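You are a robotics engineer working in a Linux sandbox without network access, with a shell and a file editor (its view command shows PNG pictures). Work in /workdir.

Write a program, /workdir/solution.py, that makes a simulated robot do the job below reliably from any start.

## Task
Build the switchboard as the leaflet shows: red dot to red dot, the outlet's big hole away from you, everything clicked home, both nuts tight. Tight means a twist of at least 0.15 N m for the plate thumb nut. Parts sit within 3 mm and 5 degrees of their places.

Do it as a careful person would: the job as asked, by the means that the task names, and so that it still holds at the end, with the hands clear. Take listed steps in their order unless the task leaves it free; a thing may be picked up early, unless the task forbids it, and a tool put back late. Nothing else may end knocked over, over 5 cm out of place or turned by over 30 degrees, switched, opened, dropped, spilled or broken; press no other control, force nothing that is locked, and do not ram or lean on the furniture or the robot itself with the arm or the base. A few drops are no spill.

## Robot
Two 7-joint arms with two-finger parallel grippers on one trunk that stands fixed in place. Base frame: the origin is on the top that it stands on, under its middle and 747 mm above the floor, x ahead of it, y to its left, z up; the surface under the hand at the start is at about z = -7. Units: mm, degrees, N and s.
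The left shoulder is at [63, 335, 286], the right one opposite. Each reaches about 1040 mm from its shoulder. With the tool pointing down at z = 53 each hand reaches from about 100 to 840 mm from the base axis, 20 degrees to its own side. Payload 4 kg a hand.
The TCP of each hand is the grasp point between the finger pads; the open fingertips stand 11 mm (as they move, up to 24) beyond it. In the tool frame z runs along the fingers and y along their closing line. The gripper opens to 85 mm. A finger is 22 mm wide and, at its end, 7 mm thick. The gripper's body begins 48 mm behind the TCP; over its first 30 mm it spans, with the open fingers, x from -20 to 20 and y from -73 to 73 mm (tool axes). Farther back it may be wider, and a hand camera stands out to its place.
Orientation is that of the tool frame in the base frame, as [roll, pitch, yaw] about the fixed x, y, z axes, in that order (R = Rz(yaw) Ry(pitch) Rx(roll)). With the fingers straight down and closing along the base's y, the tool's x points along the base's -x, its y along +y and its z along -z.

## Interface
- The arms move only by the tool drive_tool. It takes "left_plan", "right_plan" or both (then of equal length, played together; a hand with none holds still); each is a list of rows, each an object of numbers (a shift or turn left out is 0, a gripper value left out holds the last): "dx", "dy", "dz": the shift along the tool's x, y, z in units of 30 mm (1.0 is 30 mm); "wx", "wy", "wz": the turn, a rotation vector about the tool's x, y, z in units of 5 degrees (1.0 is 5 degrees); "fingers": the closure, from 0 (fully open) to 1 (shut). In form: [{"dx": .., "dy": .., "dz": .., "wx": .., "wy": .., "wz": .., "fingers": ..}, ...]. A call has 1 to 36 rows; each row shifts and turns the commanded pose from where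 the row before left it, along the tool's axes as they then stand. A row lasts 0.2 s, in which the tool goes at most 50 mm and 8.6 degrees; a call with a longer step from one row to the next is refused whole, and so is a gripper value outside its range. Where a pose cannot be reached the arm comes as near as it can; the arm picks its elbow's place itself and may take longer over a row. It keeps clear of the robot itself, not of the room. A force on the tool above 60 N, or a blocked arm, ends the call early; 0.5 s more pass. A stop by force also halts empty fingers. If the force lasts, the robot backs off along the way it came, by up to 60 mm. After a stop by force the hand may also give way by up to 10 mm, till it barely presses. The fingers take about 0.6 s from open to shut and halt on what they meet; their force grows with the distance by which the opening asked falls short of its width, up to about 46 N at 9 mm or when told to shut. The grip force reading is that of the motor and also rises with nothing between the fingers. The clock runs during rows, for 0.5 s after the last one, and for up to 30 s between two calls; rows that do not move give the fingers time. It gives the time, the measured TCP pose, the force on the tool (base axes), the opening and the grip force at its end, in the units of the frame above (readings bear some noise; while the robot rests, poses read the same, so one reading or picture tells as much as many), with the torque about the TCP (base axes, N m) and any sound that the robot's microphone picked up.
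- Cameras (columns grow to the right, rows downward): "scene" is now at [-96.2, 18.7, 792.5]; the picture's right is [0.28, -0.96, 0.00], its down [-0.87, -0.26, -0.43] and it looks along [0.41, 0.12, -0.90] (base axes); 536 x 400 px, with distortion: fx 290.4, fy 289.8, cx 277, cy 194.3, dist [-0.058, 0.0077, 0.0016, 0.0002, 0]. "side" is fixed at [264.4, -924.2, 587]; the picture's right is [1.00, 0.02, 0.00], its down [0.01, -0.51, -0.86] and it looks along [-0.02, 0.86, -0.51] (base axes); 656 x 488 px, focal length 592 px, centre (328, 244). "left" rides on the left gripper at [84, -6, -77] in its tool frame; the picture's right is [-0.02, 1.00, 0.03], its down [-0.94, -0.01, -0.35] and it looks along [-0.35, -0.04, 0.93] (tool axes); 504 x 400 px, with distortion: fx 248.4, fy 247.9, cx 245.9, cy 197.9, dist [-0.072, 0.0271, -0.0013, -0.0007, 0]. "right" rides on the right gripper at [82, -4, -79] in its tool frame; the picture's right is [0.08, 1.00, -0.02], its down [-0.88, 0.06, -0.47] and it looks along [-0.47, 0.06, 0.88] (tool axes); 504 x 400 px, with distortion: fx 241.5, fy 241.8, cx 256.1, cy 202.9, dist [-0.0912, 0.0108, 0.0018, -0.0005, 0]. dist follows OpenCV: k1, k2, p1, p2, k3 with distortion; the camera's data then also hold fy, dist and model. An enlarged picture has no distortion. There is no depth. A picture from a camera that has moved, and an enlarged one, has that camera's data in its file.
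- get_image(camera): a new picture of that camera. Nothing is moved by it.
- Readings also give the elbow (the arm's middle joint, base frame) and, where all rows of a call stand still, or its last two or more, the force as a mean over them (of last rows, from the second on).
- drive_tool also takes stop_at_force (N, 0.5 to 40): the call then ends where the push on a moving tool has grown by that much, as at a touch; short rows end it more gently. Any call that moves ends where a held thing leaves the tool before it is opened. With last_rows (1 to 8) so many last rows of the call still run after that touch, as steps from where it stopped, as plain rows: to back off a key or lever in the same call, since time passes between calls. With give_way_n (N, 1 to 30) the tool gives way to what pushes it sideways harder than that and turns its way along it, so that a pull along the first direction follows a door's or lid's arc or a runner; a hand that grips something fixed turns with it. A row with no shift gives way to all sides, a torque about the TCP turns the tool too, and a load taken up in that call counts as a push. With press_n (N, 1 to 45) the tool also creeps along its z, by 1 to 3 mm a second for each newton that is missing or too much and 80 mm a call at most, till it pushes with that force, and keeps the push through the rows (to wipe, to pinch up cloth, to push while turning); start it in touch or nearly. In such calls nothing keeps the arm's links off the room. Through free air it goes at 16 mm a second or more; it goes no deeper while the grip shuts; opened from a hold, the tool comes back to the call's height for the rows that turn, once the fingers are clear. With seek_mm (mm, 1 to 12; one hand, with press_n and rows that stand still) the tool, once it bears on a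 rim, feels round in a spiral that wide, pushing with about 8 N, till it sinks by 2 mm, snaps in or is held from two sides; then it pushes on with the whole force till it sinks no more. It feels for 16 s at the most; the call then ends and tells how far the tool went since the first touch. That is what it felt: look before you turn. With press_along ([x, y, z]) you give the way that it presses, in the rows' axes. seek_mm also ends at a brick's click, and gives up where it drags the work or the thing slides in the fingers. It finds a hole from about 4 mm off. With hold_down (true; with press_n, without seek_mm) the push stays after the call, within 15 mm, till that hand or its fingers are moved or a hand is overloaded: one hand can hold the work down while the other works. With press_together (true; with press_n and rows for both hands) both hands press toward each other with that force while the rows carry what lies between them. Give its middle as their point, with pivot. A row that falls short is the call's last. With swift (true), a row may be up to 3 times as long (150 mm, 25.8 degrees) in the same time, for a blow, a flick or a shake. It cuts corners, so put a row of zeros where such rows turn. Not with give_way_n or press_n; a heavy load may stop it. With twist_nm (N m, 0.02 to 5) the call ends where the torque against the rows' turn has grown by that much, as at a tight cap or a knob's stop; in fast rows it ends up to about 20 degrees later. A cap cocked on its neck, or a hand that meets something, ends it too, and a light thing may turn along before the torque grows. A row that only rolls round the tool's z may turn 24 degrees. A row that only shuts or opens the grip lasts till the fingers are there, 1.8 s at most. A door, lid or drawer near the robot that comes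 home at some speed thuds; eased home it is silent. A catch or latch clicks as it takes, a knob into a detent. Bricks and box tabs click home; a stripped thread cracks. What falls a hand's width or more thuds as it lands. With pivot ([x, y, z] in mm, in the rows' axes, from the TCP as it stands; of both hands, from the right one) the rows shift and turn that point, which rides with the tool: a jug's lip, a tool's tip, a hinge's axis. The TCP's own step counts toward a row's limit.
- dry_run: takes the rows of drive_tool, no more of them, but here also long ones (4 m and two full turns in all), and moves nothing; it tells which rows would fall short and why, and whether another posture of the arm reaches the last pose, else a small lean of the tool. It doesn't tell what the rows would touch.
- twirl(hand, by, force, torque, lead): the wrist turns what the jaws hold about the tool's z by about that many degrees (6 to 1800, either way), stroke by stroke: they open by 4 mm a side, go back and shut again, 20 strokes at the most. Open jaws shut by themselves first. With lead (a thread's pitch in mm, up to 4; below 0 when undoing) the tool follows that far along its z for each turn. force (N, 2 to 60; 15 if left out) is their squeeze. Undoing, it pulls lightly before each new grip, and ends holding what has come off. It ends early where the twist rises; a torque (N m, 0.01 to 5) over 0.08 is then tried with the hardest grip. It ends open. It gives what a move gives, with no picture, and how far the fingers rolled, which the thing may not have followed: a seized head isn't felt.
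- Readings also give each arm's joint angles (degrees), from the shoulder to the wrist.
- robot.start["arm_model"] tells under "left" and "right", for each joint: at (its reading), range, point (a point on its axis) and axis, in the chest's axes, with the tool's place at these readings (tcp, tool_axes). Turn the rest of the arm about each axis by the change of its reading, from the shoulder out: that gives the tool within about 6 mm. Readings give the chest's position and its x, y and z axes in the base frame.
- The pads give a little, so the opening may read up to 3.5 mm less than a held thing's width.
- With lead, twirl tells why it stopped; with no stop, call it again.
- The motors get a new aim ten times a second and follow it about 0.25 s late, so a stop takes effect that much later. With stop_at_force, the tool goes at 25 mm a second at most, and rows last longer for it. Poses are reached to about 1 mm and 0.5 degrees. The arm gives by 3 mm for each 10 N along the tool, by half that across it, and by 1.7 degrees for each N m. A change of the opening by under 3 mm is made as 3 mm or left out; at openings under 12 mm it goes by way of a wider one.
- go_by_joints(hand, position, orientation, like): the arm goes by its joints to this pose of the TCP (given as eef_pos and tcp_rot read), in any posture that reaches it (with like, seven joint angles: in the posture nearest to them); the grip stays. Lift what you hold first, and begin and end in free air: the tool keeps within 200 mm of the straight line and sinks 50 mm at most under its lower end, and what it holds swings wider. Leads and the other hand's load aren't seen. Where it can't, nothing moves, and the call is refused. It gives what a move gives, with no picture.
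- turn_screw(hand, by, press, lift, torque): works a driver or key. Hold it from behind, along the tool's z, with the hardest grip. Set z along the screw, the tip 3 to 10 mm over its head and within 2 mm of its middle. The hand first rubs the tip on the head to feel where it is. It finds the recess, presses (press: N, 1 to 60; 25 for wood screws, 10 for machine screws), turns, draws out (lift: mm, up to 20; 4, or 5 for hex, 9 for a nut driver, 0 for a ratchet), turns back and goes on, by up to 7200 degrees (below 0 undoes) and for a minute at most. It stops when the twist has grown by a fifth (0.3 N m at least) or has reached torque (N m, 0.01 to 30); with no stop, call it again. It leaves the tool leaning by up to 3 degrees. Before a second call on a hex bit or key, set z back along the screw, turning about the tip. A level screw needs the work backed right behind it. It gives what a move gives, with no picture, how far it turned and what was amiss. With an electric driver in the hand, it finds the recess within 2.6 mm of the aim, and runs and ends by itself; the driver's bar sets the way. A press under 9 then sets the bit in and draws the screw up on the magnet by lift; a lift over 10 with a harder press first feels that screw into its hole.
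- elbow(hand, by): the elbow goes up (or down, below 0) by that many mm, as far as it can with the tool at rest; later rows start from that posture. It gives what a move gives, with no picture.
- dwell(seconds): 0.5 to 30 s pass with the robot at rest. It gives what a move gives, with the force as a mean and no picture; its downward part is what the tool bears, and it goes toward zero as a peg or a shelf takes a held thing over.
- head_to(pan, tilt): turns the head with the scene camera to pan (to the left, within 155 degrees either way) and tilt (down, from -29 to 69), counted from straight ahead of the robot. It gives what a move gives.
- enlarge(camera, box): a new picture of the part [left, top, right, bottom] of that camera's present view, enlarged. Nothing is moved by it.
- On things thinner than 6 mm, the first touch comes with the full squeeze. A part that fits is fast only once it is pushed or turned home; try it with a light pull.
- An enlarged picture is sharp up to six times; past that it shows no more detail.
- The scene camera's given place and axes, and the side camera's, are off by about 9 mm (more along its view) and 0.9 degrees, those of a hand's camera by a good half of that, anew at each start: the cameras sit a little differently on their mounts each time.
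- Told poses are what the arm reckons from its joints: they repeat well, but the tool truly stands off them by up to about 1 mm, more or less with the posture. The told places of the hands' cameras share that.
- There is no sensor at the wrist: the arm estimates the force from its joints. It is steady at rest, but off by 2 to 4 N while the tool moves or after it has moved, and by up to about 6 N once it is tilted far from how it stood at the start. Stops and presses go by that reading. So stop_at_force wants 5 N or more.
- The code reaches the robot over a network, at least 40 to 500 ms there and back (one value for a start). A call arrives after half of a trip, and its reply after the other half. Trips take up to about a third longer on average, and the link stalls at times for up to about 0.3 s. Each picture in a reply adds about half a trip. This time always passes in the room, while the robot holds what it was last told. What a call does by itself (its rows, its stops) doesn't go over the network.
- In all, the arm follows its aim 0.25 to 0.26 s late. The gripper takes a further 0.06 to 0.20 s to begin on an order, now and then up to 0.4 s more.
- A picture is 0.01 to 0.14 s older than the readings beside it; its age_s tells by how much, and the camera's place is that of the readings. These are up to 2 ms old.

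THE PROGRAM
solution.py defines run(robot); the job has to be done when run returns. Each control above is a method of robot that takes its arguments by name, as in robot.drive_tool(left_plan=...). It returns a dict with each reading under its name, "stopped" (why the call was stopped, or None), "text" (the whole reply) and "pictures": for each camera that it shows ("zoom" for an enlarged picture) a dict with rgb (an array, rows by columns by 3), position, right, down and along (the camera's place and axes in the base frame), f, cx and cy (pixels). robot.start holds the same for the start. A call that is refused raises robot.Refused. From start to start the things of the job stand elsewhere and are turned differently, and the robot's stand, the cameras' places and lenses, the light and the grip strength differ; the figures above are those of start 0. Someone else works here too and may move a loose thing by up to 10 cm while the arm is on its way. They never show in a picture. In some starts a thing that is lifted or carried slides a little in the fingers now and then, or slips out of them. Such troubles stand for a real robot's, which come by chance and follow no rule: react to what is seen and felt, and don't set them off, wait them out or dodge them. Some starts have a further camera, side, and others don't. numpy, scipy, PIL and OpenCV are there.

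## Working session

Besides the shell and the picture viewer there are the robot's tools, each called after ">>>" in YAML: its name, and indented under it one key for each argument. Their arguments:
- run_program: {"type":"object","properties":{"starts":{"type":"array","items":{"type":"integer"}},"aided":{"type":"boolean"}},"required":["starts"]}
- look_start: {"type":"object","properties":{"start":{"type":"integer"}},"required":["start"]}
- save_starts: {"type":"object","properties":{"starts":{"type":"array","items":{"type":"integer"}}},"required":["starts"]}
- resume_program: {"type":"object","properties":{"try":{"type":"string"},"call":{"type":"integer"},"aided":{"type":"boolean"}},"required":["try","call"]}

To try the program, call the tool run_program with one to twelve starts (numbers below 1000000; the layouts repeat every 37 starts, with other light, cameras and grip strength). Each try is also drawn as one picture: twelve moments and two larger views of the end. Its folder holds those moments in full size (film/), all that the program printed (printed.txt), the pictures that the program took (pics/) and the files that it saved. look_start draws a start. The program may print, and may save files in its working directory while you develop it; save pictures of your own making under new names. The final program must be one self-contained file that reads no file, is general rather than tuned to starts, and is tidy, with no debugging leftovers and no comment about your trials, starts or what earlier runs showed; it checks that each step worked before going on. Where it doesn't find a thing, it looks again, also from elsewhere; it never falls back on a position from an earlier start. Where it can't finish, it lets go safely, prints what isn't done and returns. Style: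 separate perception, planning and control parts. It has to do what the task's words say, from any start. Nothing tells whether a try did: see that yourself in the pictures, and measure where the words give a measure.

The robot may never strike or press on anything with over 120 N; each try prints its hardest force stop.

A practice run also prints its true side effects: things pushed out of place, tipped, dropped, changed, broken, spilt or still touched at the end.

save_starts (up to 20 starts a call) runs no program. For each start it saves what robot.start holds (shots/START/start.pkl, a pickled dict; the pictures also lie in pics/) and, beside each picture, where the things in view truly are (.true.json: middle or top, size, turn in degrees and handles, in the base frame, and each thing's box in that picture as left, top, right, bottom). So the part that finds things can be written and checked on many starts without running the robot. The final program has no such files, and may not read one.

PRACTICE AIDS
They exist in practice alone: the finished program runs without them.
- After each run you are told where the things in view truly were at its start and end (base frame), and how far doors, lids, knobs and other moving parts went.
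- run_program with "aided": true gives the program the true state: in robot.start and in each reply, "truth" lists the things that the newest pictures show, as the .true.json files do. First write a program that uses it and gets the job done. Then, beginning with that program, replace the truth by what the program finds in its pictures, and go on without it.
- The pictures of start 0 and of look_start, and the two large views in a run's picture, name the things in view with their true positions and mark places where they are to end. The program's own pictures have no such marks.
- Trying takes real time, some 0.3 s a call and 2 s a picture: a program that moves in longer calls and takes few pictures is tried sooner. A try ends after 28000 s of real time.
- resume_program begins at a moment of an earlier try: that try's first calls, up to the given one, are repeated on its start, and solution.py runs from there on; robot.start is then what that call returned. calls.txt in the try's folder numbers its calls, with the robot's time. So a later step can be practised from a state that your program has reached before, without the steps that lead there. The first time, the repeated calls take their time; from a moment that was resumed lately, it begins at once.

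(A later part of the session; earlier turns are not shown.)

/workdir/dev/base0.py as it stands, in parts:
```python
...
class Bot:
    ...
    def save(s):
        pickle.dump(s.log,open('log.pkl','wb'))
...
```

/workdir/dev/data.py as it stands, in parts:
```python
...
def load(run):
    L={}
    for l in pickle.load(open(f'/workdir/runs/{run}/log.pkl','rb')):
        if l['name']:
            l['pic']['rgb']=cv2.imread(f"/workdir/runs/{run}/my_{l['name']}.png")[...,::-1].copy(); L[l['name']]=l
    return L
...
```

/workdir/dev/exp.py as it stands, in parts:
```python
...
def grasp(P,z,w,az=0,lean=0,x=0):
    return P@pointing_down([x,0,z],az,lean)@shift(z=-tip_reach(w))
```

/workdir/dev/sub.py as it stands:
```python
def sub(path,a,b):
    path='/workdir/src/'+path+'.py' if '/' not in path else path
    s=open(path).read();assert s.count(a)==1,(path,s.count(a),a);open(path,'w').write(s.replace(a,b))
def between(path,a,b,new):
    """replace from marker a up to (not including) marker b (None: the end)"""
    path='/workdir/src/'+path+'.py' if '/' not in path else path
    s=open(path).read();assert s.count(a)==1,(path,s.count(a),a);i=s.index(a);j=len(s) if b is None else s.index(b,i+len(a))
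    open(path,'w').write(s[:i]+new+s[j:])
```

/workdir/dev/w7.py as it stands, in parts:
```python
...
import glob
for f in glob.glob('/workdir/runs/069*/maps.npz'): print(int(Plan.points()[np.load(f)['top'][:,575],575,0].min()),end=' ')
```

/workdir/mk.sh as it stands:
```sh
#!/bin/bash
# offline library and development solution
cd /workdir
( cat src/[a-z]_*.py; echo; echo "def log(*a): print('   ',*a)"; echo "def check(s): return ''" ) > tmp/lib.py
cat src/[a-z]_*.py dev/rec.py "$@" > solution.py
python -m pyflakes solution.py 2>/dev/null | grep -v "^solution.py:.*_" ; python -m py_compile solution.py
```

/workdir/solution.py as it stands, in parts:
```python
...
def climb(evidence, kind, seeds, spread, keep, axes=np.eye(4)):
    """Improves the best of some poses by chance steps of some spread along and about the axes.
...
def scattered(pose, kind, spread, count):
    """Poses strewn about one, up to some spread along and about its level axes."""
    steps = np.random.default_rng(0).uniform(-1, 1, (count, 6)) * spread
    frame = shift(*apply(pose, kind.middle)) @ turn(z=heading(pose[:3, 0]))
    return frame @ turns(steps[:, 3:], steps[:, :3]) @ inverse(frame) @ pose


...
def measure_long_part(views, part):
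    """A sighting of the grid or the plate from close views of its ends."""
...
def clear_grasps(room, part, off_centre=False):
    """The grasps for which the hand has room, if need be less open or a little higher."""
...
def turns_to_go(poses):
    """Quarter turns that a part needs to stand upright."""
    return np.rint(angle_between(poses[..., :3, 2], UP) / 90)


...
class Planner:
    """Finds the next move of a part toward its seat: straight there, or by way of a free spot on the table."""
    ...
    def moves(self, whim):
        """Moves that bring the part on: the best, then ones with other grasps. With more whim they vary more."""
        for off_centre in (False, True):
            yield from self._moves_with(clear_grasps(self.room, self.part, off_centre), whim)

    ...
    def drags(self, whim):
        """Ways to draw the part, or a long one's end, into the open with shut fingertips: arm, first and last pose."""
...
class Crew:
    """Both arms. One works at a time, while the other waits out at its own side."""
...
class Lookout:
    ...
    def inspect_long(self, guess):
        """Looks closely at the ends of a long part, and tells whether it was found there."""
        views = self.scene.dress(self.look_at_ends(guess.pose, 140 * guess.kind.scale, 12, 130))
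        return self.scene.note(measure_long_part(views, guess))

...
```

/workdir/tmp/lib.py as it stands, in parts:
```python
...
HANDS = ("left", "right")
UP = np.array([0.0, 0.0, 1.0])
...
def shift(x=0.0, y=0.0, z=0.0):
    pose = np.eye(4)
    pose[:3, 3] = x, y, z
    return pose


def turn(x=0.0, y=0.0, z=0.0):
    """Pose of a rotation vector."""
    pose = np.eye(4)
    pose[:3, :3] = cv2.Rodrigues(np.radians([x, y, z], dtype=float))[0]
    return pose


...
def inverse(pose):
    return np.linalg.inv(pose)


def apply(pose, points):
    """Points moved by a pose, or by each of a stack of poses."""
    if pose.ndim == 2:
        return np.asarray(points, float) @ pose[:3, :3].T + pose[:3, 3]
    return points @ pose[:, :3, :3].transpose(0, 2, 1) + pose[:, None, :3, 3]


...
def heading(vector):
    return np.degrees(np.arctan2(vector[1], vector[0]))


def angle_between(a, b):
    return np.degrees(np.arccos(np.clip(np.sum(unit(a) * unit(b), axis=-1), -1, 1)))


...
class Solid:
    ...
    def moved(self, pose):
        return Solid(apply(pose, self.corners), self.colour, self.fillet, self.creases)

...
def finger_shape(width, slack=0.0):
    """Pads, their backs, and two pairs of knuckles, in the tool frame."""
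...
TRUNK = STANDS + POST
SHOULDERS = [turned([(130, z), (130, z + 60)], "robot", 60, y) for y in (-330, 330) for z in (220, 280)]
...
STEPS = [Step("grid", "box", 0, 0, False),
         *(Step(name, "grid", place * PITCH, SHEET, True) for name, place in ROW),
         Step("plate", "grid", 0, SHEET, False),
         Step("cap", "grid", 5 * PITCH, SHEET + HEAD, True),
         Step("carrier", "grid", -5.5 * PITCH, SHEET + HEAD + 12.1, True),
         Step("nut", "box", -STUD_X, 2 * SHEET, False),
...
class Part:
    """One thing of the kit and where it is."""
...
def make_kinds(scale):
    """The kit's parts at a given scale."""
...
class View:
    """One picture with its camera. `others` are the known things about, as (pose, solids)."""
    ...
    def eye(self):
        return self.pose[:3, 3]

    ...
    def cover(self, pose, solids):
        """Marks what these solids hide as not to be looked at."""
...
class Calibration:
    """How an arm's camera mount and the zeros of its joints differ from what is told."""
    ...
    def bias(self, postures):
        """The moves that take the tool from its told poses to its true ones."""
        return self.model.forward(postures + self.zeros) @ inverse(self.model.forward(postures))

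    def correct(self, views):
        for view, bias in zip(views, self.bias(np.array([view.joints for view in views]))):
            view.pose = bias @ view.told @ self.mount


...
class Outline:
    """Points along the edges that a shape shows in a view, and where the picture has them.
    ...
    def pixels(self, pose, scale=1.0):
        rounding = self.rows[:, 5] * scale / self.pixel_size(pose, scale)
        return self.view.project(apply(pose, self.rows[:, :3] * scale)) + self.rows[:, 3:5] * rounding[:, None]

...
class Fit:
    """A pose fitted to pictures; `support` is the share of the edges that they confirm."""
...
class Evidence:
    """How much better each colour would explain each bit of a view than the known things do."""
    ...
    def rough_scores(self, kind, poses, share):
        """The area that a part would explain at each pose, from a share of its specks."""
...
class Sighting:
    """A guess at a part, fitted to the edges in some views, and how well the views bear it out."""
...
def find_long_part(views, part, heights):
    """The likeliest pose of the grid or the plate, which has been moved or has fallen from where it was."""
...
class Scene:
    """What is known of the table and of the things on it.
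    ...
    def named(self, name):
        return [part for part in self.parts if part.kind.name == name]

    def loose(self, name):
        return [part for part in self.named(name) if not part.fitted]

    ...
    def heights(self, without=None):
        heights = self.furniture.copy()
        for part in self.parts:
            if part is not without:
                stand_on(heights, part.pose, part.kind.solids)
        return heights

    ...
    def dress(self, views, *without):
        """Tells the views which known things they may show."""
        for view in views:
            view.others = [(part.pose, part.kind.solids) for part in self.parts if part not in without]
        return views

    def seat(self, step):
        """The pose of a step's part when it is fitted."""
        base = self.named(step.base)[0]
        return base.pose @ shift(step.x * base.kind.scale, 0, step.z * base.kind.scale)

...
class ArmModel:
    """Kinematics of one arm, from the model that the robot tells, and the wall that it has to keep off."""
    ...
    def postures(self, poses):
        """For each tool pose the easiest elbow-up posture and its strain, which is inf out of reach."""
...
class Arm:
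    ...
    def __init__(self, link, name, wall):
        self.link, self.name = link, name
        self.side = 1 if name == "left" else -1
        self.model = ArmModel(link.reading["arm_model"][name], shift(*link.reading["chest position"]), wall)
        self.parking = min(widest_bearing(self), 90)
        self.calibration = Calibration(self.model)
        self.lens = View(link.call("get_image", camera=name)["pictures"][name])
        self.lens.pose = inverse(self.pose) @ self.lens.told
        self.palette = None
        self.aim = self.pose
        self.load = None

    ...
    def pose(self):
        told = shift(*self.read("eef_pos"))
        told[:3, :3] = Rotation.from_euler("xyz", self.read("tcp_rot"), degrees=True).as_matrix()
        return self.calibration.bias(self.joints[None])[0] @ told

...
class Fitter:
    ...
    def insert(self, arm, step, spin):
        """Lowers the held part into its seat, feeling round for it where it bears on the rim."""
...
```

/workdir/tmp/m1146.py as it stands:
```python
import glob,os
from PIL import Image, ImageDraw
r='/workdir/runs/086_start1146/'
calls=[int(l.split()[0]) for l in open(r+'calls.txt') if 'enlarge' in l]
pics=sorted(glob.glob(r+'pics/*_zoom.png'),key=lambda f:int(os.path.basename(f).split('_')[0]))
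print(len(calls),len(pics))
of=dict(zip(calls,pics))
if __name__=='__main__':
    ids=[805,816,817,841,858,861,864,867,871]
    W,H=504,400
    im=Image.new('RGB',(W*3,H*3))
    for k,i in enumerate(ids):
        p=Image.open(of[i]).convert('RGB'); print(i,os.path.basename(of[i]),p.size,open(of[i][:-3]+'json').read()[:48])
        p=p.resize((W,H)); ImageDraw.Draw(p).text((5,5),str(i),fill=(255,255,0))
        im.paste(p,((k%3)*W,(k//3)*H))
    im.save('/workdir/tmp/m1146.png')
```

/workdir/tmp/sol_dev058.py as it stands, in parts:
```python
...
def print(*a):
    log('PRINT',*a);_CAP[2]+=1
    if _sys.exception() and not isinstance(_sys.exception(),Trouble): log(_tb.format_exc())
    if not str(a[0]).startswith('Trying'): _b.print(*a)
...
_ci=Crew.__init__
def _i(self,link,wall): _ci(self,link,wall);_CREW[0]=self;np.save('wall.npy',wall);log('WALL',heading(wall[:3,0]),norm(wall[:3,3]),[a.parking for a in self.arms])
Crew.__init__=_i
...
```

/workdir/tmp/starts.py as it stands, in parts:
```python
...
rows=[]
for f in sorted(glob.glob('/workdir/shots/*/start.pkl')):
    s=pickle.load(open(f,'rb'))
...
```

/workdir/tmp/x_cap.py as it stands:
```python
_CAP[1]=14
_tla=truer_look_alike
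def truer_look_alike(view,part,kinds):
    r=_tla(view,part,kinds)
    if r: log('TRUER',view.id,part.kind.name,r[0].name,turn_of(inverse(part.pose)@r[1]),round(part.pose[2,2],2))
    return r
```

```bash
cd /workdir && sed -n 1,132p src/c_view.py | grep -v '^\s*$' && sed -n 1,40p src/d_calib.py | grep -v '^\s*$' && cat src/e_fit.py | grep -v '^\s*$'; sed -n '125,175p;220,245p' src/b_solid.py; nproc
```

```text
# =============================================================================
# Perception
# =============================================================================
def fill_hull(image, pixels, value):
    corners = np.rint(np.clip(pixels, -9999, 9999) * 16).astype(np.int32)
    cv2.fillConvexPoly(image, cv2.convexHull(corners), value, shift=4)
class View:
    """One picture with its camera. `others` are the known things about, as (pose, solids)."""
    def __init__(self, picture, joints=None, palette=None):
        self.rgb, self.joints, self.palette = picture["rgb"], joints, palette
        self.told = shift(*picture["position"])
        axes = np.array([picture["right"], picture["down"], picture["along"]]).T
        self.told[:3, :3] = Rotation.from_matrix(axes).as_matrix()
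        self.pose = self.told
        self.focal = np.array([picture["f"], picture.get("fy", picture["f"])], float)
        self.centre = np.array([picture["cx"], picture["cy"]], float) - 0.5
        self.dist = picture.get("dist")
        self.size = np.array(self.rgb.shape[1::-1])
        self.clear = np.ones(self.rgb.shape[:2], bool)
        self.others = []
    @property
    def eye(self):
        return self.pose[:3, 3]
    def colours(self):
        return Colours(self)
    def opponent(self):
        """The picture as brightness and two colour differences."""
        smooth = cv2.GaussianBlur(self.rgb.astype(np.float32), (0, 0), 1.0)
        return cv2.transform(smooth, np.array([[1 / 3] * 3, [-1.2, 0, 1.2], [-0.6, 1.2, -0.6]]))
    def forget(self):
        """Frees the memory of the colours, which can be worked out again."""
        vars(self).pop("colours", None)
    def depth(self, points):
        return (np.asarray(points, float) - self.eye) @ self.pose[:3, 2]
    def project(self, points):
        local = (np.asarray(points, float) - self.eye) @ self.pose[:3, :3]
        flat = local[..., :2] / np.maximum(local[..., 2:], 1.0)
        if self.dist is not None:
            r2 = np.minimum(np.sum(flat ** 2, axis=-1, keepdims=True), 2.5)
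            flat = flat * (1 + self.dist[0] * r2 + self.dist[1] * r2 ** 2)
        return flat * self.focal + self.centre
    def rays(self, pixels):
        flat = (np.asarray(pixels, float) - self.centre) / self.focal
        return unit(np.concatenate([flat, np.ones_like(flat[..., :1])], -1) @ self.pose[:3, :3].T)
    def on_level(self, pixels, z):
        """The points at height z that these pixels show."""
        rays = self.rays(pixels)
        return self.eye + rays * ((z - self.eye[2]) / np.minimum(rays[..., 2:], -1e-3))
    def cover(self, pose, solids):
        """Marks what these solids hide as not to be looked at."""
        covered = np.zeros(self.clear.shape, np.uint8)
        for solid in solids:
            corners = apply(pose, solid.corners)
            if self.depth(corners).min() > 5:
                fill_hull(covered, self.project(corners), 1)
        self.clear &= covered == 0
    def shows(self, pixels, border=0.0):
        """Which pixels lie in the picture and aren't covered by the robot."""
        inside = np.all((pixels >= border) & (pixels <= self.size - 1 - border), axis=-1)
        return inside & self.pick(self.clear, pixels)
    def pick(self, image, pixels):
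        index = np.clip(np.rint(pixels), 0, self.size - 1).astype(int)
        return image[index[..., 1], index[..., 0]]
    @staticmethod
    def sample(image, pixels):
        """Interpolates an image at a 2-D array of pixels."""
        pixels = np.clip(pixels, -9999, 9999).astype(np.float32)
        return cv2.remap(image, pixels[..., 0], pixels[..., 1], cv2.INTER_LINEAR,
                         borderMode=cv2.BORDER_REPLICATE)
def level_grid(pose, x_range, y_range, step):
    """Points of a pose's x-y plane, as an array of rows along x by columns along y."""
    x, y = np.meshgrid(np.arange(*x_range, step), np.arange(*y_range, step), indexing="ij")
    return apply(pose, np.stack([x, y, np.zeros_like(x)], -1))
def tint(rgb):
    """Brightness, blueness and greenness of a picture, all logarithmic."""
    return cv2.transform(np.log(rgb.astype(np.float32) + 4), np.array([[1 / 3] * 3, [-1, 0, 1], [-0.5, 1, -0.5]]))
def ramp(values, zero, one):
    return np.clip((values - zero) / (one - zero), 0, 1)
class Palette:
    """How a camera shows the table top and plain grey, which it sees on the arms' columns."""
    def __init__(self, views):
        def tints(points):
            return np.vstack([view.pick(tint(cv2.blur(view.rgb, (3, 3))), pixels[view.shows(pixels, 2)])
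                              for view in views for pixels in [view.project(points)]])
        columns = list(itertools.product((45, 60, 75), (-345, -330, -315, 315, 330, 345), range(50, 200, 10)))
        self.grey = np.median(tints(columns), axis=0) * np.float32([0, 1, 1])
        top = tints(level_grid(np.eye(4), (0, 450), (-450, 450), 8).reshape(-1, 3)) - self.grey
        self.table = np.median(top[top[:, 1] > np.percentile(top[:, 1], 70) / 2], axis=0)
class Colours:
    """What the pixels of a view look like; `table` and `wood` are shares from 0 to 1."""
    def __init__(self, view):
        smooth = cv2.GaussianBlur(view.rgb.astype(np.float32), (0, 0), 1.0)
        level, self.blue, self.green = cv2.split(tint(smooth) - view.palette.grey)
        usual_level, table_blue, table_green = view.palette.table
        hue = ramp(self.blue, 0.4 * table_blue, 0.65 * table_blue) * ramp(np.abs(self.green - table_green), 0.14, 0.08)
        sure = (hue > 0.99) & view.clear
        self.light = level - (np.median(level[sure]) if sure.sum() > 2000 else usual_level)
        self.table = hue * ramp(self.light, -1.5, -1.1) * ramp(self.blue, table_blue + 0.3, table_blue + 0.15)
        self.wood = ramp(self.blue, -0.15, -0.3) * ramp(np.abs(self.green + 0.03), 0.3, 0.2)
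def match_patch(image, patch, near, reach):
    """Sub-pixel corner (row, column) of a patch in an image, and how well it matches."""
    low = np.maximum(np.rint(near).astype(int) - reach, 0)
    window = image[low[0]:low[0] + patch.shape[0] + 2 * reach, low[1]:low[1] + patch.shape[1] + 2 * reach]
    if np.any(np.array(window.shape) < np.array(patch.shape) + 2):
        return near, 0.0
    score = cv2.matchTemplate(window, patch, cv2.TM_CCOEFF_NORMED)
    row, col = np.add(np.unravel_index(score[1:-1, 1:-1].argmax(), score[1:-1, 1:-1].shape), 1)
    offset = [peak_offset(*score[row - 1:row + 2, col]), peak_offset(*score[row, col - 1:col + 2])]
    return low + [row, col] + offset, score[row, col]
def peak_offset(before, peak, after):
    return np.clip(0.5 * (before - after) / np.minimum(before - 2 * peak + after, -1e-9), -0.5, 0.5)
def track_lettering(views, label):
    """Pixels of the same bits of the label's lettering in each view (NaN where not seen)."""
    step, side = 0.25, 48
    grid = level_grid(label, (-85, 85), (-55, 55), step)
    inks = []
    for view in views:
        pixels = view.project(grid)
        plan = view.sample(view.rgb.astype(np.float32).mean(axis=2), pixels)
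        ink = cv2.morphologyEx(plan, cv2.MORPH_BLACKHAT, np.ones((13, 13), np.uint8))
        ink -= cv2.morphologyEx(ink, cv2.MORPH_OPEN, np.ones((45, 1), np.uint8))
        inks.append(cv2.GaussianBlur(ink * view.shows(pixels, 3), (0, 0), 1.2))
    inked = cv2.boxFilter(inks[0], -1, (side, 8 * side))[len(grid) // 2]
    start = np.array([len(grid) // 2 - 4 * side, np.argmax(inked[side:-side]) + side // 2])
    strip = inks[0][start[0]:start[0] + 8 * side, start[1]:start[1] + side]
    tracks = np.full((len(views), 8, 2), np.nan)
    for i, (view, ink) in enumerate(zip(views, inks)):
        found, _ = match_patch(ink, strip, start, 80)
        for k in range(8):
            corner, score = match_patch(ink, strip[k * side:(k + 1) * side], found + [k * side, 0], 10)
            if score > 0.8:
                middle = grid[0, 0] + label[:3, :2] @ (corner + (side - 1) / 2) * step
                tracks[i, k] = view.project(middle)
def first_hits(view, scene, pixels):
    """Colour, distance and face normal of what a scene of (pose, solids) shows at these pixels."""
    rays = view.rays(pixels)
    colour = np.full(len(rays), "table", dtype="U8")
    distance, normal = np.full(len(rays), np.inf), np.zeros_like(rays)
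    for pose, solids in scene:
        eye, local = apply(inverse(pose), view.eye), rays @ pose[:3, :3]
        for solid in solids:
            corners = view.project(apply(pose, solid.corners))
            near = np.flatnonzero(np.all((pixels >= corners.min(axis=0)) & (pixels <= corners.max(axis=0)), axis=1))
            if len(near):
                reach, face = solid.hit(eye, local[near])
                nearer = reach < distance[near]
                hits = near[nearer]
                colour[hits], distance[hits], normal[hits] = solid.colour, reach[nearer], face[nearer] @ pose[:3, :3].T
    return colour, distance, normal
class Outline:
    """Points along the edges that a shape shows in a view, and where the picture has them.
    Each of `rows` holds a point of the shape, the edge's normal in the picture, its fillet and its solid's number.
    """
    SPACING = 7.0
    def __init__(self, view, pose, solids):
        self.view = view
        rows = []
        for index, solid in enumerate(solids):
            world = apply(pose, solid.core)
            pixels, depths = view.project(world), view.depth(world)
            if depths.min() < 5:
                continue
            hull = cv2.convexHull(pixels.astype(np.float32), returnPoints=False)[:, 0]
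            edges = {tuple(sorted(pair)) for pair in zip(hull, np.roll(hull, 1))} | set(solid.creases)
            for a, b in edges:
                count = min(int(norm(pixels[b] - pixels[a]) / self.SPACING + 0.75), 400)
                share = (np.arange(count) + 0.5) / max(count, 1)
                share = share * depths[a] / (share * depths[a] + (1 - share) * depths[b])
                normal = unit((pixels[b] - pixels[a])[::-1] * [1, -1])
                normal *= 1 if normal @ (pixels[a] - pixels.mean(axis=0)) >= 0 else -1
                points = solid.core[a] + share[:, None] * (solid.core[b] - solid.core[a])
                rows.append(np.column_stack([points, np.tile([*normal, solid.fillet, index], (count, 1))]))
        self.rows = np.vstack(rows) if rows else np.zeros((0, 7))
        self.keep(view.shows(self.pixels(pose), 4))
        self.keep(self._visible(pose, solids))
        self.found = self.pixels(pose)
        self.weight = np.zeros(len(self.rows))
    def keep(self, which):
        self.rows = self.rows[which]
    def pixel_size(self, pose, scale=1.0):
        return self.view.depth(apply(pose, self.rows[:, :3] * scale)) / self.view.focal[0]
    def pixels(self, pose, scale=1.0):
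        rounding = self.rows[:, 5] * scale / self.pixel_size(pose, scale)
        return self.view.project(apply(pose, self.rows[:, :3] * scale)) + self.rows[:, 3:5] * rounding[:, None]
    def _visible(self, pose, solids):
        """Edges that nothing hides and that part two colours or two differently lit faces."""
        scene = [(pose, solids)] + self.view.others
        pixels, normals = self.pixels(pose), self.rows[:, 3:5]
        own = norm(apply(pose, self.rows[:, :3]) - self.view.eye)
        own_colour = np.array([solid.colour for solid in solids])[self.rows[:, 6].astype(int)]
        inside = 1.5 + 1.8 * (own_colour == "mirror") / self.pixel_size(pose)
        beyond = 1.5 + 0.45 * self.rows[:, 5] / self.pixel_size(pose)
        colour, distance, face = (np.split(values, 2) for values in first_hits(
            self.view, scene, np.vstack([pixels - inside[:, None] * normals, pixels + beyond[:, None] * normals])))
        sharp = np.array([bool(solid.creases) for solid in solids])[self.rows[:, 6].astype(int)]
        unhidden = (colour[0] == own_colour) & (np.maximum(*distance) > own - 2.5)
        return unhidden & ((colour[0] != colour[1]) | (sharp & (np.sum(face[0] * face[1], axis=1) < 0.5)))
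    def search(self, pose, reach):
        """Looks across each edge, up to reach mm away, for the strongest step in colour."""
        if not len(self.rows):
            return
        pixels, normals = self.pixels(pose), self.rows[:, 3:5]
        span = int(max(reach / np.median(self.pixel_size(pose)), 3.0)) + 2
        offsets = np.arange(-span, span + 1.0)
        across = pixels[:, None] + normals[:, None] * offsets[:, None]
        along = (normals[:, ::-1] * [1, -1])[:, None]
        profile = np.mean([self.view.sample(self.view.opponent, across + k * along) for k in (-3, -1, 1, 3)], axis=0)
        step = norm(profile[:, 2:] - profile[:, :-2])
        contrast = step / np.sqrt(profile[:, 1:-1, 0] + 20)
        peak = (step[:, 1:-1] >= step[:, :-2]) & (step[:, 1:-1] >= step[:, 2:])
        merit = peak * np.minimum(contrast[:, 1:-1], 1.5) * (1 - 0.6 * (offsets[2:-2] / span) ** 2)
        rows, best = np.arange(len(step)), merit.argmax(axis=1) + 1
        fine = peak_offset(step[rows, best - 1], step[rows, best], step[rows, best + 1])
        self.found = pixels + normals * (offsets[best + 1] + fine)[:, None]
        self.weight = np.clip((merit.max(axis=1) - 0.2) / 0.6, 0, 1)
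    def errors(self, pose, scale=1.0):
        """Distance in mm of each edge point from where it was found."""
        across = np.sum((self.pixels(pose, scale) - self.found) * self.rows[:, 3:5], axis=1)
        return across * self.pixel_size(pose, scale)
class Fit:
    """A pose fitted to pictures; `support` is the share of the edges that they confirm."""
    def __init__(self, views, solids, pose, slack, reaches=(3.0, 1.5, 0.8), frame=None, scale_slack=0.0):
        """slack: how far (mm, degrees) the pose may shift along and turn about the axes of frame."""
        frame = shift(*pose[:3, 3]) if frame is None else frame
        within = inverse(frame) @ pose
        slack = np.append(slack, scale_slack)
        free = np.flatnonzero(slack)
        values = np.zeros(7)
        def pose_of(v):
            return frame @ shift(*v[:3]) @ turn(*v[3:6]) @ within
        def errors(v):
            return np.concatenate([o.errors(pose_of(v), (1 + v[6]) / drawn) for o in outlines])
        for reach in reaches:
            drawn = 1 + values[6]
            shape = [solid.scaled(drawn) for solid in solids] if values[6] else solids
            outlines = [Outline(view, pose_of(values), shape) for view in views]
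            for outline in outlines:
                outline.search(pose_of(values), reach)
            weight = np.concatenate([outline.weight for outline in outlines])
            size = np.concatenate([outline.pixel_size(pose_of(values)) for outline in outlines])
            start, error = values.copy(), errors(values)
            jacobian = np.column_stack([(errors(values + 1e-3 * np.eye(7)[i]) - error) / 1e-3 for i in free])
            for tolerance in np.geomspace(reach / 2, reach / 5, 8):
                left = error + jacobian @ (values - start)[free]
                trust = weight / (1 + (left / np.maximum(tolerance, 0.7 * size)) ** 2) ** 2 / (0.5 + 2 * size) ** 2
                normal = jacobian.T @ (jacobian * trust[:, None]) + np.diag(slack[free] ** -2.0)
                values[free] -= np.linalg.solve(normal, jacobian.T @ (trust * left) + values[free] / slack[free] ** 2)
        self.pose, self.scale = pose_of(values), 1 + values[6]
        confirmed = (np.abs(errors(values)) < 0.25 + 1.2 * size) & (weight > 0.15)
        self.count = int(confirmed.sum())
        self.support = self.count / max(len(confirmed), 20)
         Step("nut", "box", -STUD_X, 2 * SHEET, False),
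         Step("nut", "box", STUD_X, 2 * SHEET, False)]


class Kind:
    """A sort of part. Its z points up when it is fitted, and its origin lies on its seat.

    grip: the block by which it is held. lowest: how far down the fingertips may be as it is fitted.
    entry: how far it sinks into its place. turns: the turns about z that leave it the same; None if round.
    rails: blocks beside a window, by which it can be lifted out of a tight place.
    """

    def __init__(self, name, scale, solids, grip, lowest, entry, turns, rails=()):
        self.name, self.scale, self.lowest, self.entry, self.turns = name, scale, lowest, entry * scale, turns
        self.solids = [solid.scaled(scale) for solid in solids]
        self.corners = np.vstack([solid.corners for solid in self.solids])
        self.middle = (self.corners.min(axis=0) + self.corners.max(axis=0)) / 2
        self.size = np.ptp(self.corners, axis=0)
        (self.grip_middle, self.grip_size), *self.rails = (
            (hold.corners.mean(axis=0) * scale, np.ptp(hold.corners, axis=0) * scale) for hold in (grip, *rails))
        self.long = self.size[0] > 200
        self.entered = 5.0 if self.long else self.entry - 2.0
        self.in_row = any(name == module for module, _ in ROW)

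    def skin(self):
        return skin(self.solids, 9.0)

    def specks(self):
        """Points strewn evenly over the outside: places, normals times area, and colours."""
        faces = [(solid.corners[corners], plane[:3], solid.colour) for solid in self.solids
                 for hull in [ConvexHull(solid.corners)] for corners, plane in zip(hull.simplices, hull.equations)]
        triangles, normals, colours = map(np.array, zip(*faces))
        sides = triangles[:, 1:] - triangles[:, :1]
        areas = np.cumsum(norm(np.cross(sides[:, 0], sides[:, 1])) / 2)
        count = 3000 if self.long else 800
        draws = np.outer(np.arange(1, count + 1), [0.8191725, 0.6710436, 0.5497005]) % 1
        face = np.searchsorted(areas, draws[:, 0] * areas[-1])
        shares = np.where(draws[:, 1:].sum(axis=1, keepdims=True) > 1, 1 - draws[:, 1:], draws[:, 1:])
        points = triangles[face, 0] + np.einsum("ni,nij->nj", shares, sides[face])
        outside = np.all([np.any((points + 0.04 * normals[face]) @ solid.planes[:, :3].T + solid.planes[:, 3] > 0, 1)
                          for solid in self.solids], axis=0)
        return points[outside], normals[face][outside] * areas[-1] / count, colours[face][outside]


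class Part:
    """One thing of the kit and where it is."""

    def __init__(self, kind, pose, fitted=False):
        self.kind, self.pose, self.fitted = kind, pose, fitted
            for k in (-5, -4, -2, -1, 0, 1, 2, 3, 4)]
    grid = frame_shape((369, 56.4), (281.2, 35), (0, SHEET), "grey") + bars
    add("grid", [*grid, *holes, spot(8.8, -DOT_X["grid"], 0, SHEET, "red")],
        block(369, 56.4, (0, SHEET), ""), 1.5, 23.5, (0,), rails((-3.4 * PITCH, -2.6 * PITCH), 35, 56.4))
    plate = frame_shape((369, 60.5), (285, 41.9), (0, SHEET), "wood")
    add("plate", plate + holes, block(369, 60.5, (0, SHEET), ""), 1.5, 19.5, (0, 180), rails(200, 41.9, 60.5))

    head = block(14.8, 30.8, (0, 9.7), "green", 1.2)
    carrier = [block(12, 28.2, (-12.1, 0), "green", 0.6), head]
    add("carrier", carrier, head, -1, 5.1, (0, 180))
    cap = [turned([(26.8, 0), (26.8, 11.8)], "glossy"), turned([(24.7, 11.8), (24.7, 15.4), (23.2, 16.3)], "glossy"),
           spot(8, 0, 0, 0, "hole")]
    add("cap", cap, block(26.7, 26.7, (0, 12), ""), 2.5, 10.5, None)
    nut = [turned([(20.6, 4.3), (22.8, 5.4), (22.8, 14.9), (20.2, 16)], "mirror"), spot(20.3, 0, 0, 16.1, "steel"),
           turned([(17.8, 0.1), (17.8, 4.3)], "mirror"), spot(17.9, 0, 0, 0.1, "steel"),
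           spot(6.9, 0, 0, 0, "hole"), spot(6.55, 0, 0, 16.2, "hole")]
    add("nut", nut, block(22.2, 22.2, (4, 16), ""), 6.5, 11, None)

    floor = -BOX_HEIGHT
    board = block(413.2, 124.9, (floor - BOARD_HEIGHT, floor), "wood", sharp=True)
    box = [board, block(294.6, 47, (floor, floor + 2), "cream"), spot(8.8, -DOT_X["box"], 0, floor, "red"),
           block(12 * PITCH, (-58.5, -34.5), (floor, floor + 0.1), "print"),
           *frame_shape((369, 60.5), (294.6, 47), (floor, 0), "cream"),
           *(turned([(5.8, 0), (5.8, 22), (4, 23.5)], "brass", x) for x in (-STUD_X, STUD_X))]
    add("box", box, board, 0, 0, (0,))
    return kinds
2
```

```bash
cd /workdir && export OMP_NUM_THREADS=1 && grep -n -A26 "^class Calibration" src/d_calib.py; cat > dev/lean.py <<'EOF'
"""the search pictures of 086_start1146 with the calibration of 087"""
import sys,json,pickle,types,time,glob,os
sys.path.insert(0,'/workdir/tmp')
import numpy as np
np.set_printoptions(suppress=True,precision=1,linewidth=200)
from lib import *
from m1146 import of
d='/workdir/runs/087_start1146/'
S=pickle.load(open(d+'s0269.pkl','rb'));start=pickle.load(open(d+'start.pkl','rb'));wall=np.load(d+'wall.npy')
def scene():
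    sc=Scene.__new__(Scene);sc.level=S['level'];sc.kinds=make_kinds(S['scale']);vars(sc).update(dict(np.load(d+'maps.npz')))
    sc.parts=[Part(sc.kinds[n],p,f) for n,p,f in S['parts']];sc.lost=[];sc.box=sc.parts[0];sc.false_places=[]
    for st in STEPS[:11]:
        p=sc.loose(st.name)[0];p.pose,p.fitted=sc.seat(st),True
    sc.parts.remove(sc.named('plate')[0]);return sc
sc=scene();kind=sc.kinds['plate']
models={h:ArmModel(start['arm_model'][h],shift(*start['chest position']),wall) for h in HANDS}
group=[p for p in sc.parts if p.fitted];solids=[s.moved(inverse(sc.box.pose)@p.pose) for p in group for s in p.kind.solids]
def view(call):
    pic=json.load(open(of[call][:-3]+'json'));pic['rgb']=cv2.imread(of[call])[...,::-1].copy();out=[]
    for h in HANDS:
        a=S['arms'][h];v=View(pic,None,types.SimpleNamespace(**a['palette']));tool=v.told@inverse(a['lens'])
        (q,),(st,)=models[h].postures(tool[None])
        if not np.isfinite(st): continue
        v.joints=q;c=Calibration(models[h]);c.mount,c.zeros=a['mount'],a['zeros'];c.correct([v])
        v.cover(c.bias(q[None])[0]@tool,finger_shape(85,3.0));v.cover(np.eye(4),TRUNK+SHOULDERS);v.arm=h;v.id=call
        try: s=Fit([v],solids,sc.box.pose,(.2,.2,.2,0,0,0),(1.,)).support
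        except Exception: s=0
        out.append((s-st/1e4,v))
    return max(out,key=lambda o:o[0])[1]
def draw(views,poses,name):
    ims=[]
    for v in views:
        im=np.ascontiguousarray(v.rgb[...,::-1]).copy()
        for p,col in zip(poses,[(0,255,0),(0,0,255),(255,0,255)]):
            o=Outline(v,p,kind.solids)
            for x in o.pixels(p): cv2.circle(im,tuple(np.rint(x).astype(int).tolist()),1,col,-1)
        cv2.putText(im,f'{v.id}{v.arm[0]}',(4,16),0,.5,(0,255,255));ims.append(cv2.resize(im,(504,396)))
    while len(ims)%3: ims.append(ims[0]*0)
    cv2.imwrite(name,np.vstack([np.hstack(ims[i:i+3]) for i in range(0,len(ims),3)]))
def tell(p): return f'{apply(p,kind.middle)} yaw {heading(p[:3,0]):.0f} tilt {angle_between(p[:3,2],UP):.0f}'
EOF
cat > tmp/l1.py <<'EOF'
import sys;sys.path.insert(0,'/workdir/dev')
from lean import *
print(S['scale'],sc.level,sc.box.pose[:3,3])
vs=sc.dress([view(c) for c in (858,861,864)]);ev=[Evidence(v) for v in vs]
more=sc.dress([view(c) for c in (867,875,878,897,899,911,913,915,917,919)]);allv=vs+more;eva=[Evidence(v) for v in allv]
best=None
for roll in (40,46,52,58,64):
    p=shift(237.7,-190,36)@turn(z=-88)@turn(x=roll)@shift(*-kind.middle)
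    s=Sighting(eva,kind,p,(3,3,3,5,1,1),p);print(roll,tell(s.pose),round(s.match,2),round(s.support,2))
    best=s if best is None or s.support>best.support else best
T=best.pose;np.save('/workdir/tmp/T1146.npy',T)
print('rough at truth',sum(e.rough_scores(kind,T[None],1.) for e in ev))
for pos in((288,-257,90),(300,-200,100),(260,-190,100)):
    t=time.time();f=find_long_part(vs,Part(kind,shift(*pos)@turn(z=-85)),sc.heights());print('found',tell(f),sum(e.rough_scores(kind,f[None],1.) for e in ev),time.time()-t)
draw(allv[:12],[T,f],'/workdir/tmp/l1.png')
EOF
python tmp/l1.py
```

```text
44:class Calibration:
45-    """How an arm's camera mount and the zeros of its joints differ from what is told."""
46-
47-    SPREAD = np.array([5.0] * 3 + [0.5] * 3 + [0.1] * 7)
48-
49-    def __init__(self, model, values=np.zeros(13)):
50-        self.model, self.zeros = model, values[6:13]
51-        self.mount = shift(*values[:3]) @ turn(*values[3:6])
52-
53-    def bias(self, postures):
54-        """The moves that take the tool from its told poses to its true ones."""
55-        return self.model.forward(postures + self.zeros) @ inverse(self.model.forward(postures))
56-
57-    def correct(self, views):
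58-        for view, bias in zip(views, self.bias(np.array([view.joints for view in views]))):
59-            view.pose = bias @ view.told @ self.mount
60-
61-
62-def calibrate(models, views, label):
63-    """Calibrations of the arms from each one's views of the label, the label's height and the remaining error."""
64-    def calibrations(values):
65-        found = [Calibration(model, own) for model, own in zip(models, values[:-1].reshape(len(models), -1))]
66-        for calibration, own in zip(found, views):
67-            calibration.correct(own)
68-        return found
69-
70-    def scatter(values):
955 955
1.0507105883319183 -5.118280246589691 [ 288.7 -257.2   43.3]
40 [ 238.1 -190.4   36.2] yaw -88 tilt 42 -0.05 0.35
46 [ 240.7 -190.2   35.4] yaw -88 tilt 47 0.11 0.63
52 [ 237.9 -190.5   36.5] yaw -88 tilt 56 0.23 0.79
58 [ 237.9 -190.5   36.5] yaw -88 tilt 56 0.24 0.79
64 [ 236.6 -190.8   39.3] yaw -88 tilt 61 0.11 0.53
rough at truth [4015.1]
found [ 130.7 -200.4  266.8] yaw -78 tilt 75 [1796.2] 2.529738664627075
found [ 160.1 -128.2  268.8] yaw -134 tilt 74 [3753.9] 2.5898327827453613
found [ 135.9 -310.3  294.2] yaw -79 tilt 82 [3725.3] 2.803175210952759
```

View /workdir/tmp/l1.png

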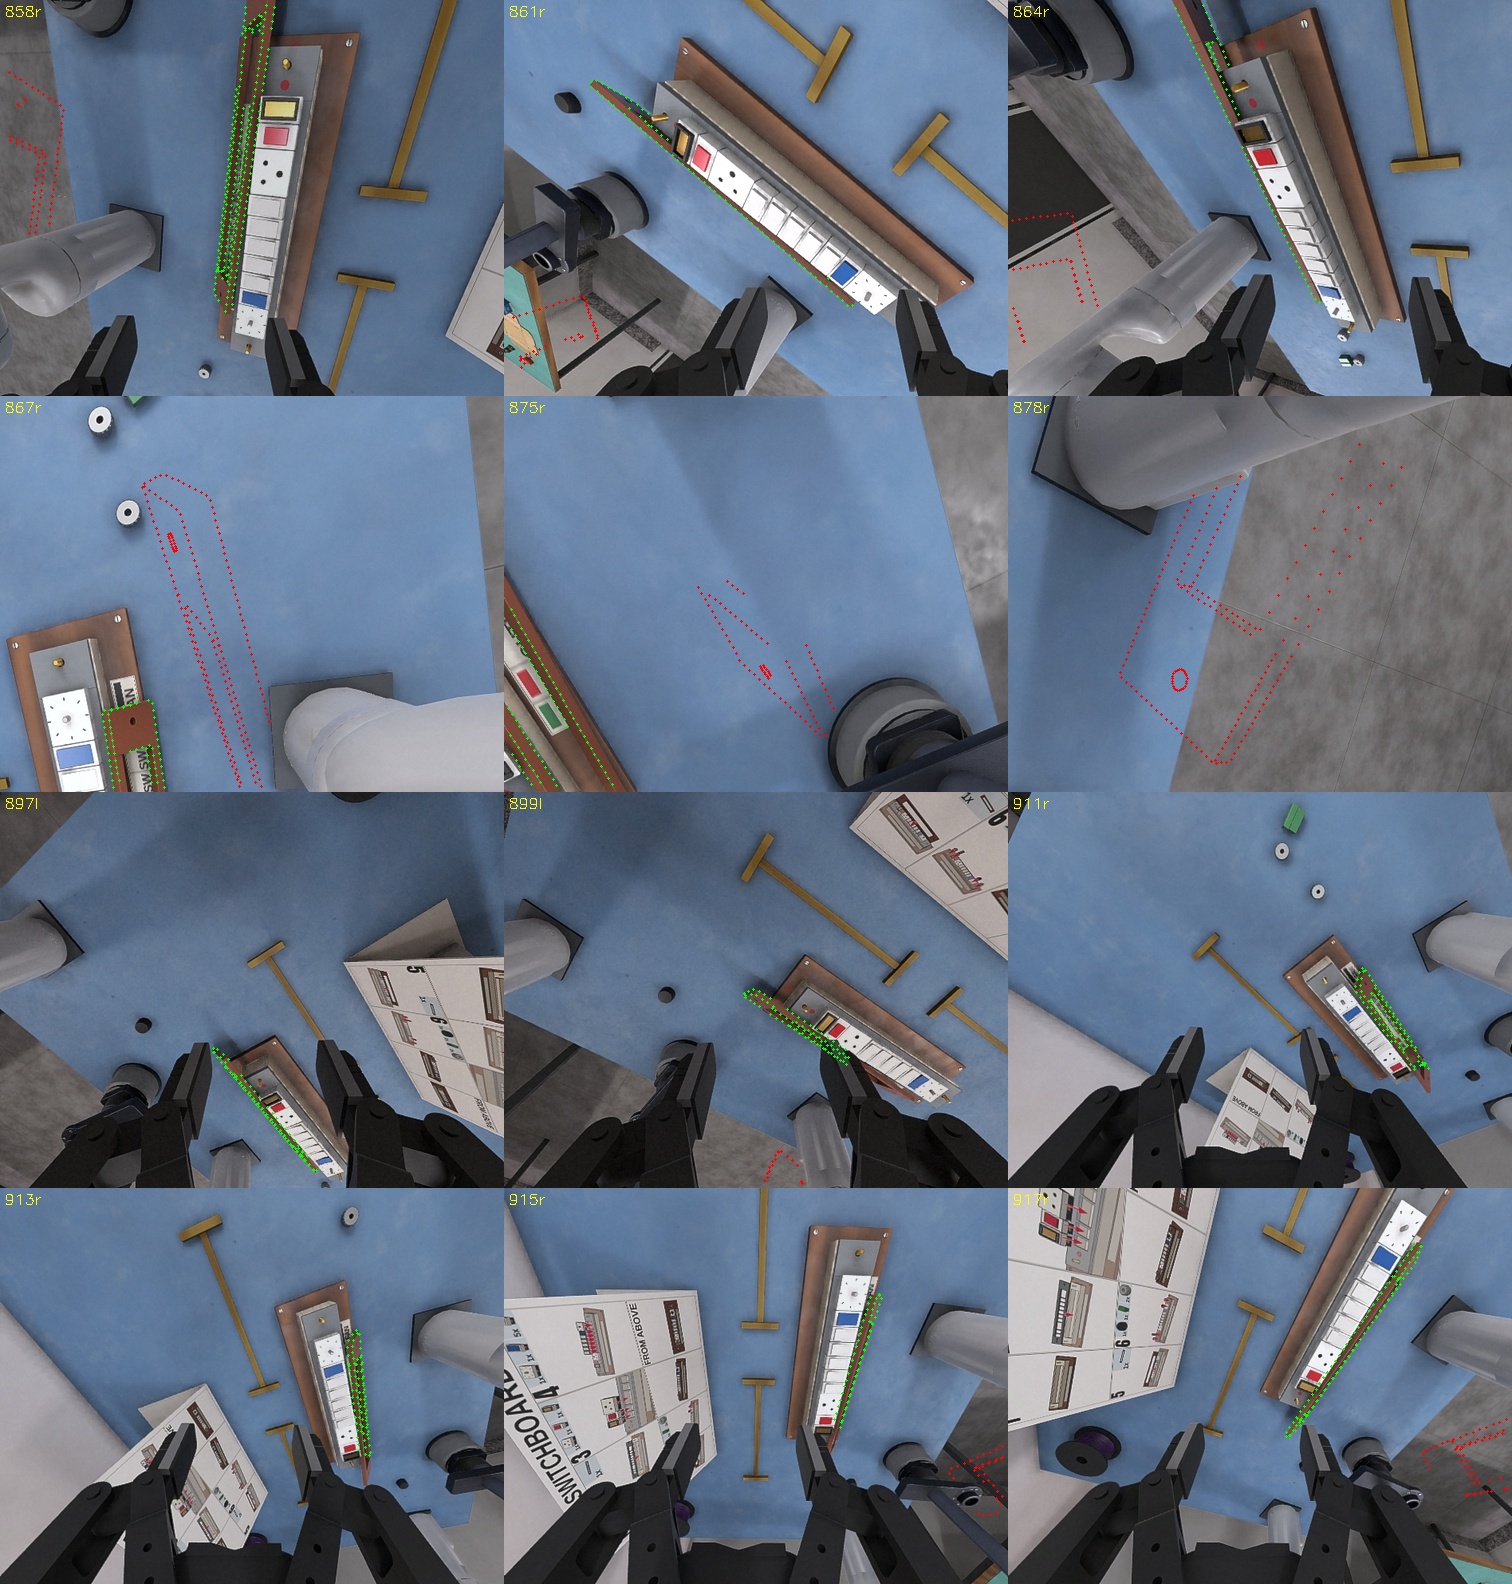

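```bash
cd /workdir && export OMP_NUM_THREADS=1 && cat > tmp/ed2.py <<'EOF'
import sys; sys.path.insert(0,'/workdir/dev')
from sub import sub
sub('g_recognise','''def find_long_part(views, part, heights):
    """The likeliest pose of the grid or the plate, which has been moved or has fallen from where it was."""
''','''def find_long_part(views, part, heights, box_pose):
    """The likeliest pose of the grid or the plate, which has been moved or has fallen from where it was.

    It may lie on anything low, or lean against either side of the box.
    """
''')
sub('g_recognise','''    return climb(evidence, kind, np.vstack(seeds), (8, 5, 4, 8, 2, 2), 40, level)[1]
''','''    lying = np.vstack([poses[poses[:, 2, 3] < box_pose[2, 3] + 60] for poses in seeds])
    guesses = [climb(evidence, kind, lying, (8, 5, 4, 8, 2, 2), 40, level)]
    for side in (1, -1):
        leaning = scattered(box_pose @ shift(0, 48 * side, -8) @ turn(x=-55 * side), kind, (140, 12, 6, 25, 1, 5), 3000)
        guesses.append(climb(evidence, kind, leaning, (8, 3, 2, 6, 0.5, 1), 12, box_pose))
    return max(guesses, key=lambda guess: guess[0])[1]
''')
sub('q_look','''        self.inspect_long(Part(part.kind, find_long_part(self.scene.dress(views), part, self.scene.heights())))
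''','''        pose = find_long_part(self.scene.dress(views), part, self.scene.heights(), self.scene.box.pose)
        self.inspect_long(Part(part.kind, pose))
''')
EOF
python tmp/ed2.py && ./mk.sh tmp/x_cap.py && cp tmp/final_086.py solution.py && cat > tmp/l2.py <<'EOF'
import sys;sys.path.insert(0,'/workdir/dev')
from lean import *
T=np.load('/workdir/tmp/T1146.npy');print('true',tell(T))
for calls in((858,861,864),(943,946,949),(940,943,946),(946,949,952)):
    vs=sc.dress([view(c) for c in calls]);ev=[Evidence(v) for v in vs]
    print(calls,'rough at truth',sum(e.rough_scores(kind,T[None],1.) for e in ev))
    for pos in((288,-257,45),(300,-200,100)):
        t=time.time();f=find_long_part(vs,Part(kind,shift(*pos)@turn(z=-85)),sc.heights(),sc.box.pose);print(' found',tell(f),sum(e.rough_scores(kind,f[None],1.) for e in ev),round(time.time()-t,1))
    s=measure_long_part(vs,Part(kind,f));print(' measured',tell(s.pose),round(s.match,2),round(s.support,2),s.likely)
crew=Crew.__new__(Crew);crew.scene=sc;crew.working=None
class A: pass
crew.arms=[]
for h in HANDS:
    a=A();a.name=h;a.side=1 if h=='left' else -1;a.model=models[h];a.joints=S['arms'][h]['joints'];crew.arms.append(a)
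part=Part(kind,T);sc.parts.append(part);st=STEPS[11];pl=Planner(crew,part,sc.seat(st))
for oc in(False,True): print('grasps',oc,len(clear_grasps(pl.room,part,oc)))
for m in itertools.islice(pl.moves(1),4): print(m.arm.name,round(m.cost),m.final,bool(m.relay),m.grasp.pose[:3,3],m.grasp.pose[:3,2],m.grasp.width,m.grasp.opening,m.place[:3,3],turns_to_go(m.place))
for whim in range(4):
    for a,s,e in itertools.islice(pl.drags(whim),1): print('drag',whim,a.name,s[:3,3],e[:3,3],s[:3,2])
EOF
python tmp/l2.py
```

```text
955 955
true [ 237.9 -190.5   36.5] yaw -88 tilt 56
(858, 861, 864) rough at truth [4015.1]
 found [ 239.2 -188.4   38.4] yaw -87 tilt 55 [4229.] 4.2
 found [ 239.2 -188.4   38.4] yaw -87 tilt 55 [4229.] 4.2
 measured [ 238.4 -190.2   37.2] yaw -87 tilt 56 0.34 0.74 True
(943, 946, 949) rough at truth [1388.8]
 found [ 233.8 -193.1   34.2] yaw -87 tilt 48 [1748.1] 4.3
 found [ 256.4 -252.5  125.4] yaw -72 tilt 21 [3584.5] 4.2
 measured [ 252.6 -270.5  125.1] yaw -73 tilt 32 0.61 0.37 False
(940, 943, 946) rough at truth [2427.]
 found [ 232.1 -193.2   37.3] yaw -88 tilt 47 [3632.8] 4.3
 found [ 232.1 -193.2   37.3] yaw -88 tilt 47 [3632.8] 4.3
 measured [ 232.3 -194.5   35.8] yaw -88 tilt 49 0.38 0.92 True
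(946, 949, 952) rough at truth [1083.1]
 found [ 229.4 -197.1   30.9] yaw -88 tilt 49 [1513.1] 4.2
 found [ 229.4 -197.1   30.9] yaw -88 tilt 49 [1513.1] 4.1
 measured [ 232.3 -189.5   30.3] yaw -89 tilt 55 0.41 0.93 True
grasps False 0
grasps True 0
drag 0 left [230.6 -18.1  89.3] [230.6  13.9  89.3] [-0.  0. -1.]
drag 1 left [230.6 -15.5  89.3] [230.6  16.5  89.3] [-0. -0. -1.]
drag 2 right [ 246.4 -361.2   91.1] [ 215.5 -369.5   91.1] [-0.4 -0.3 -0.9]
drag 3 right [ 244.2 -363.1   91.1] [ 213.3 -371.3   91.1] [-0.5 -0.  -0.9]
```

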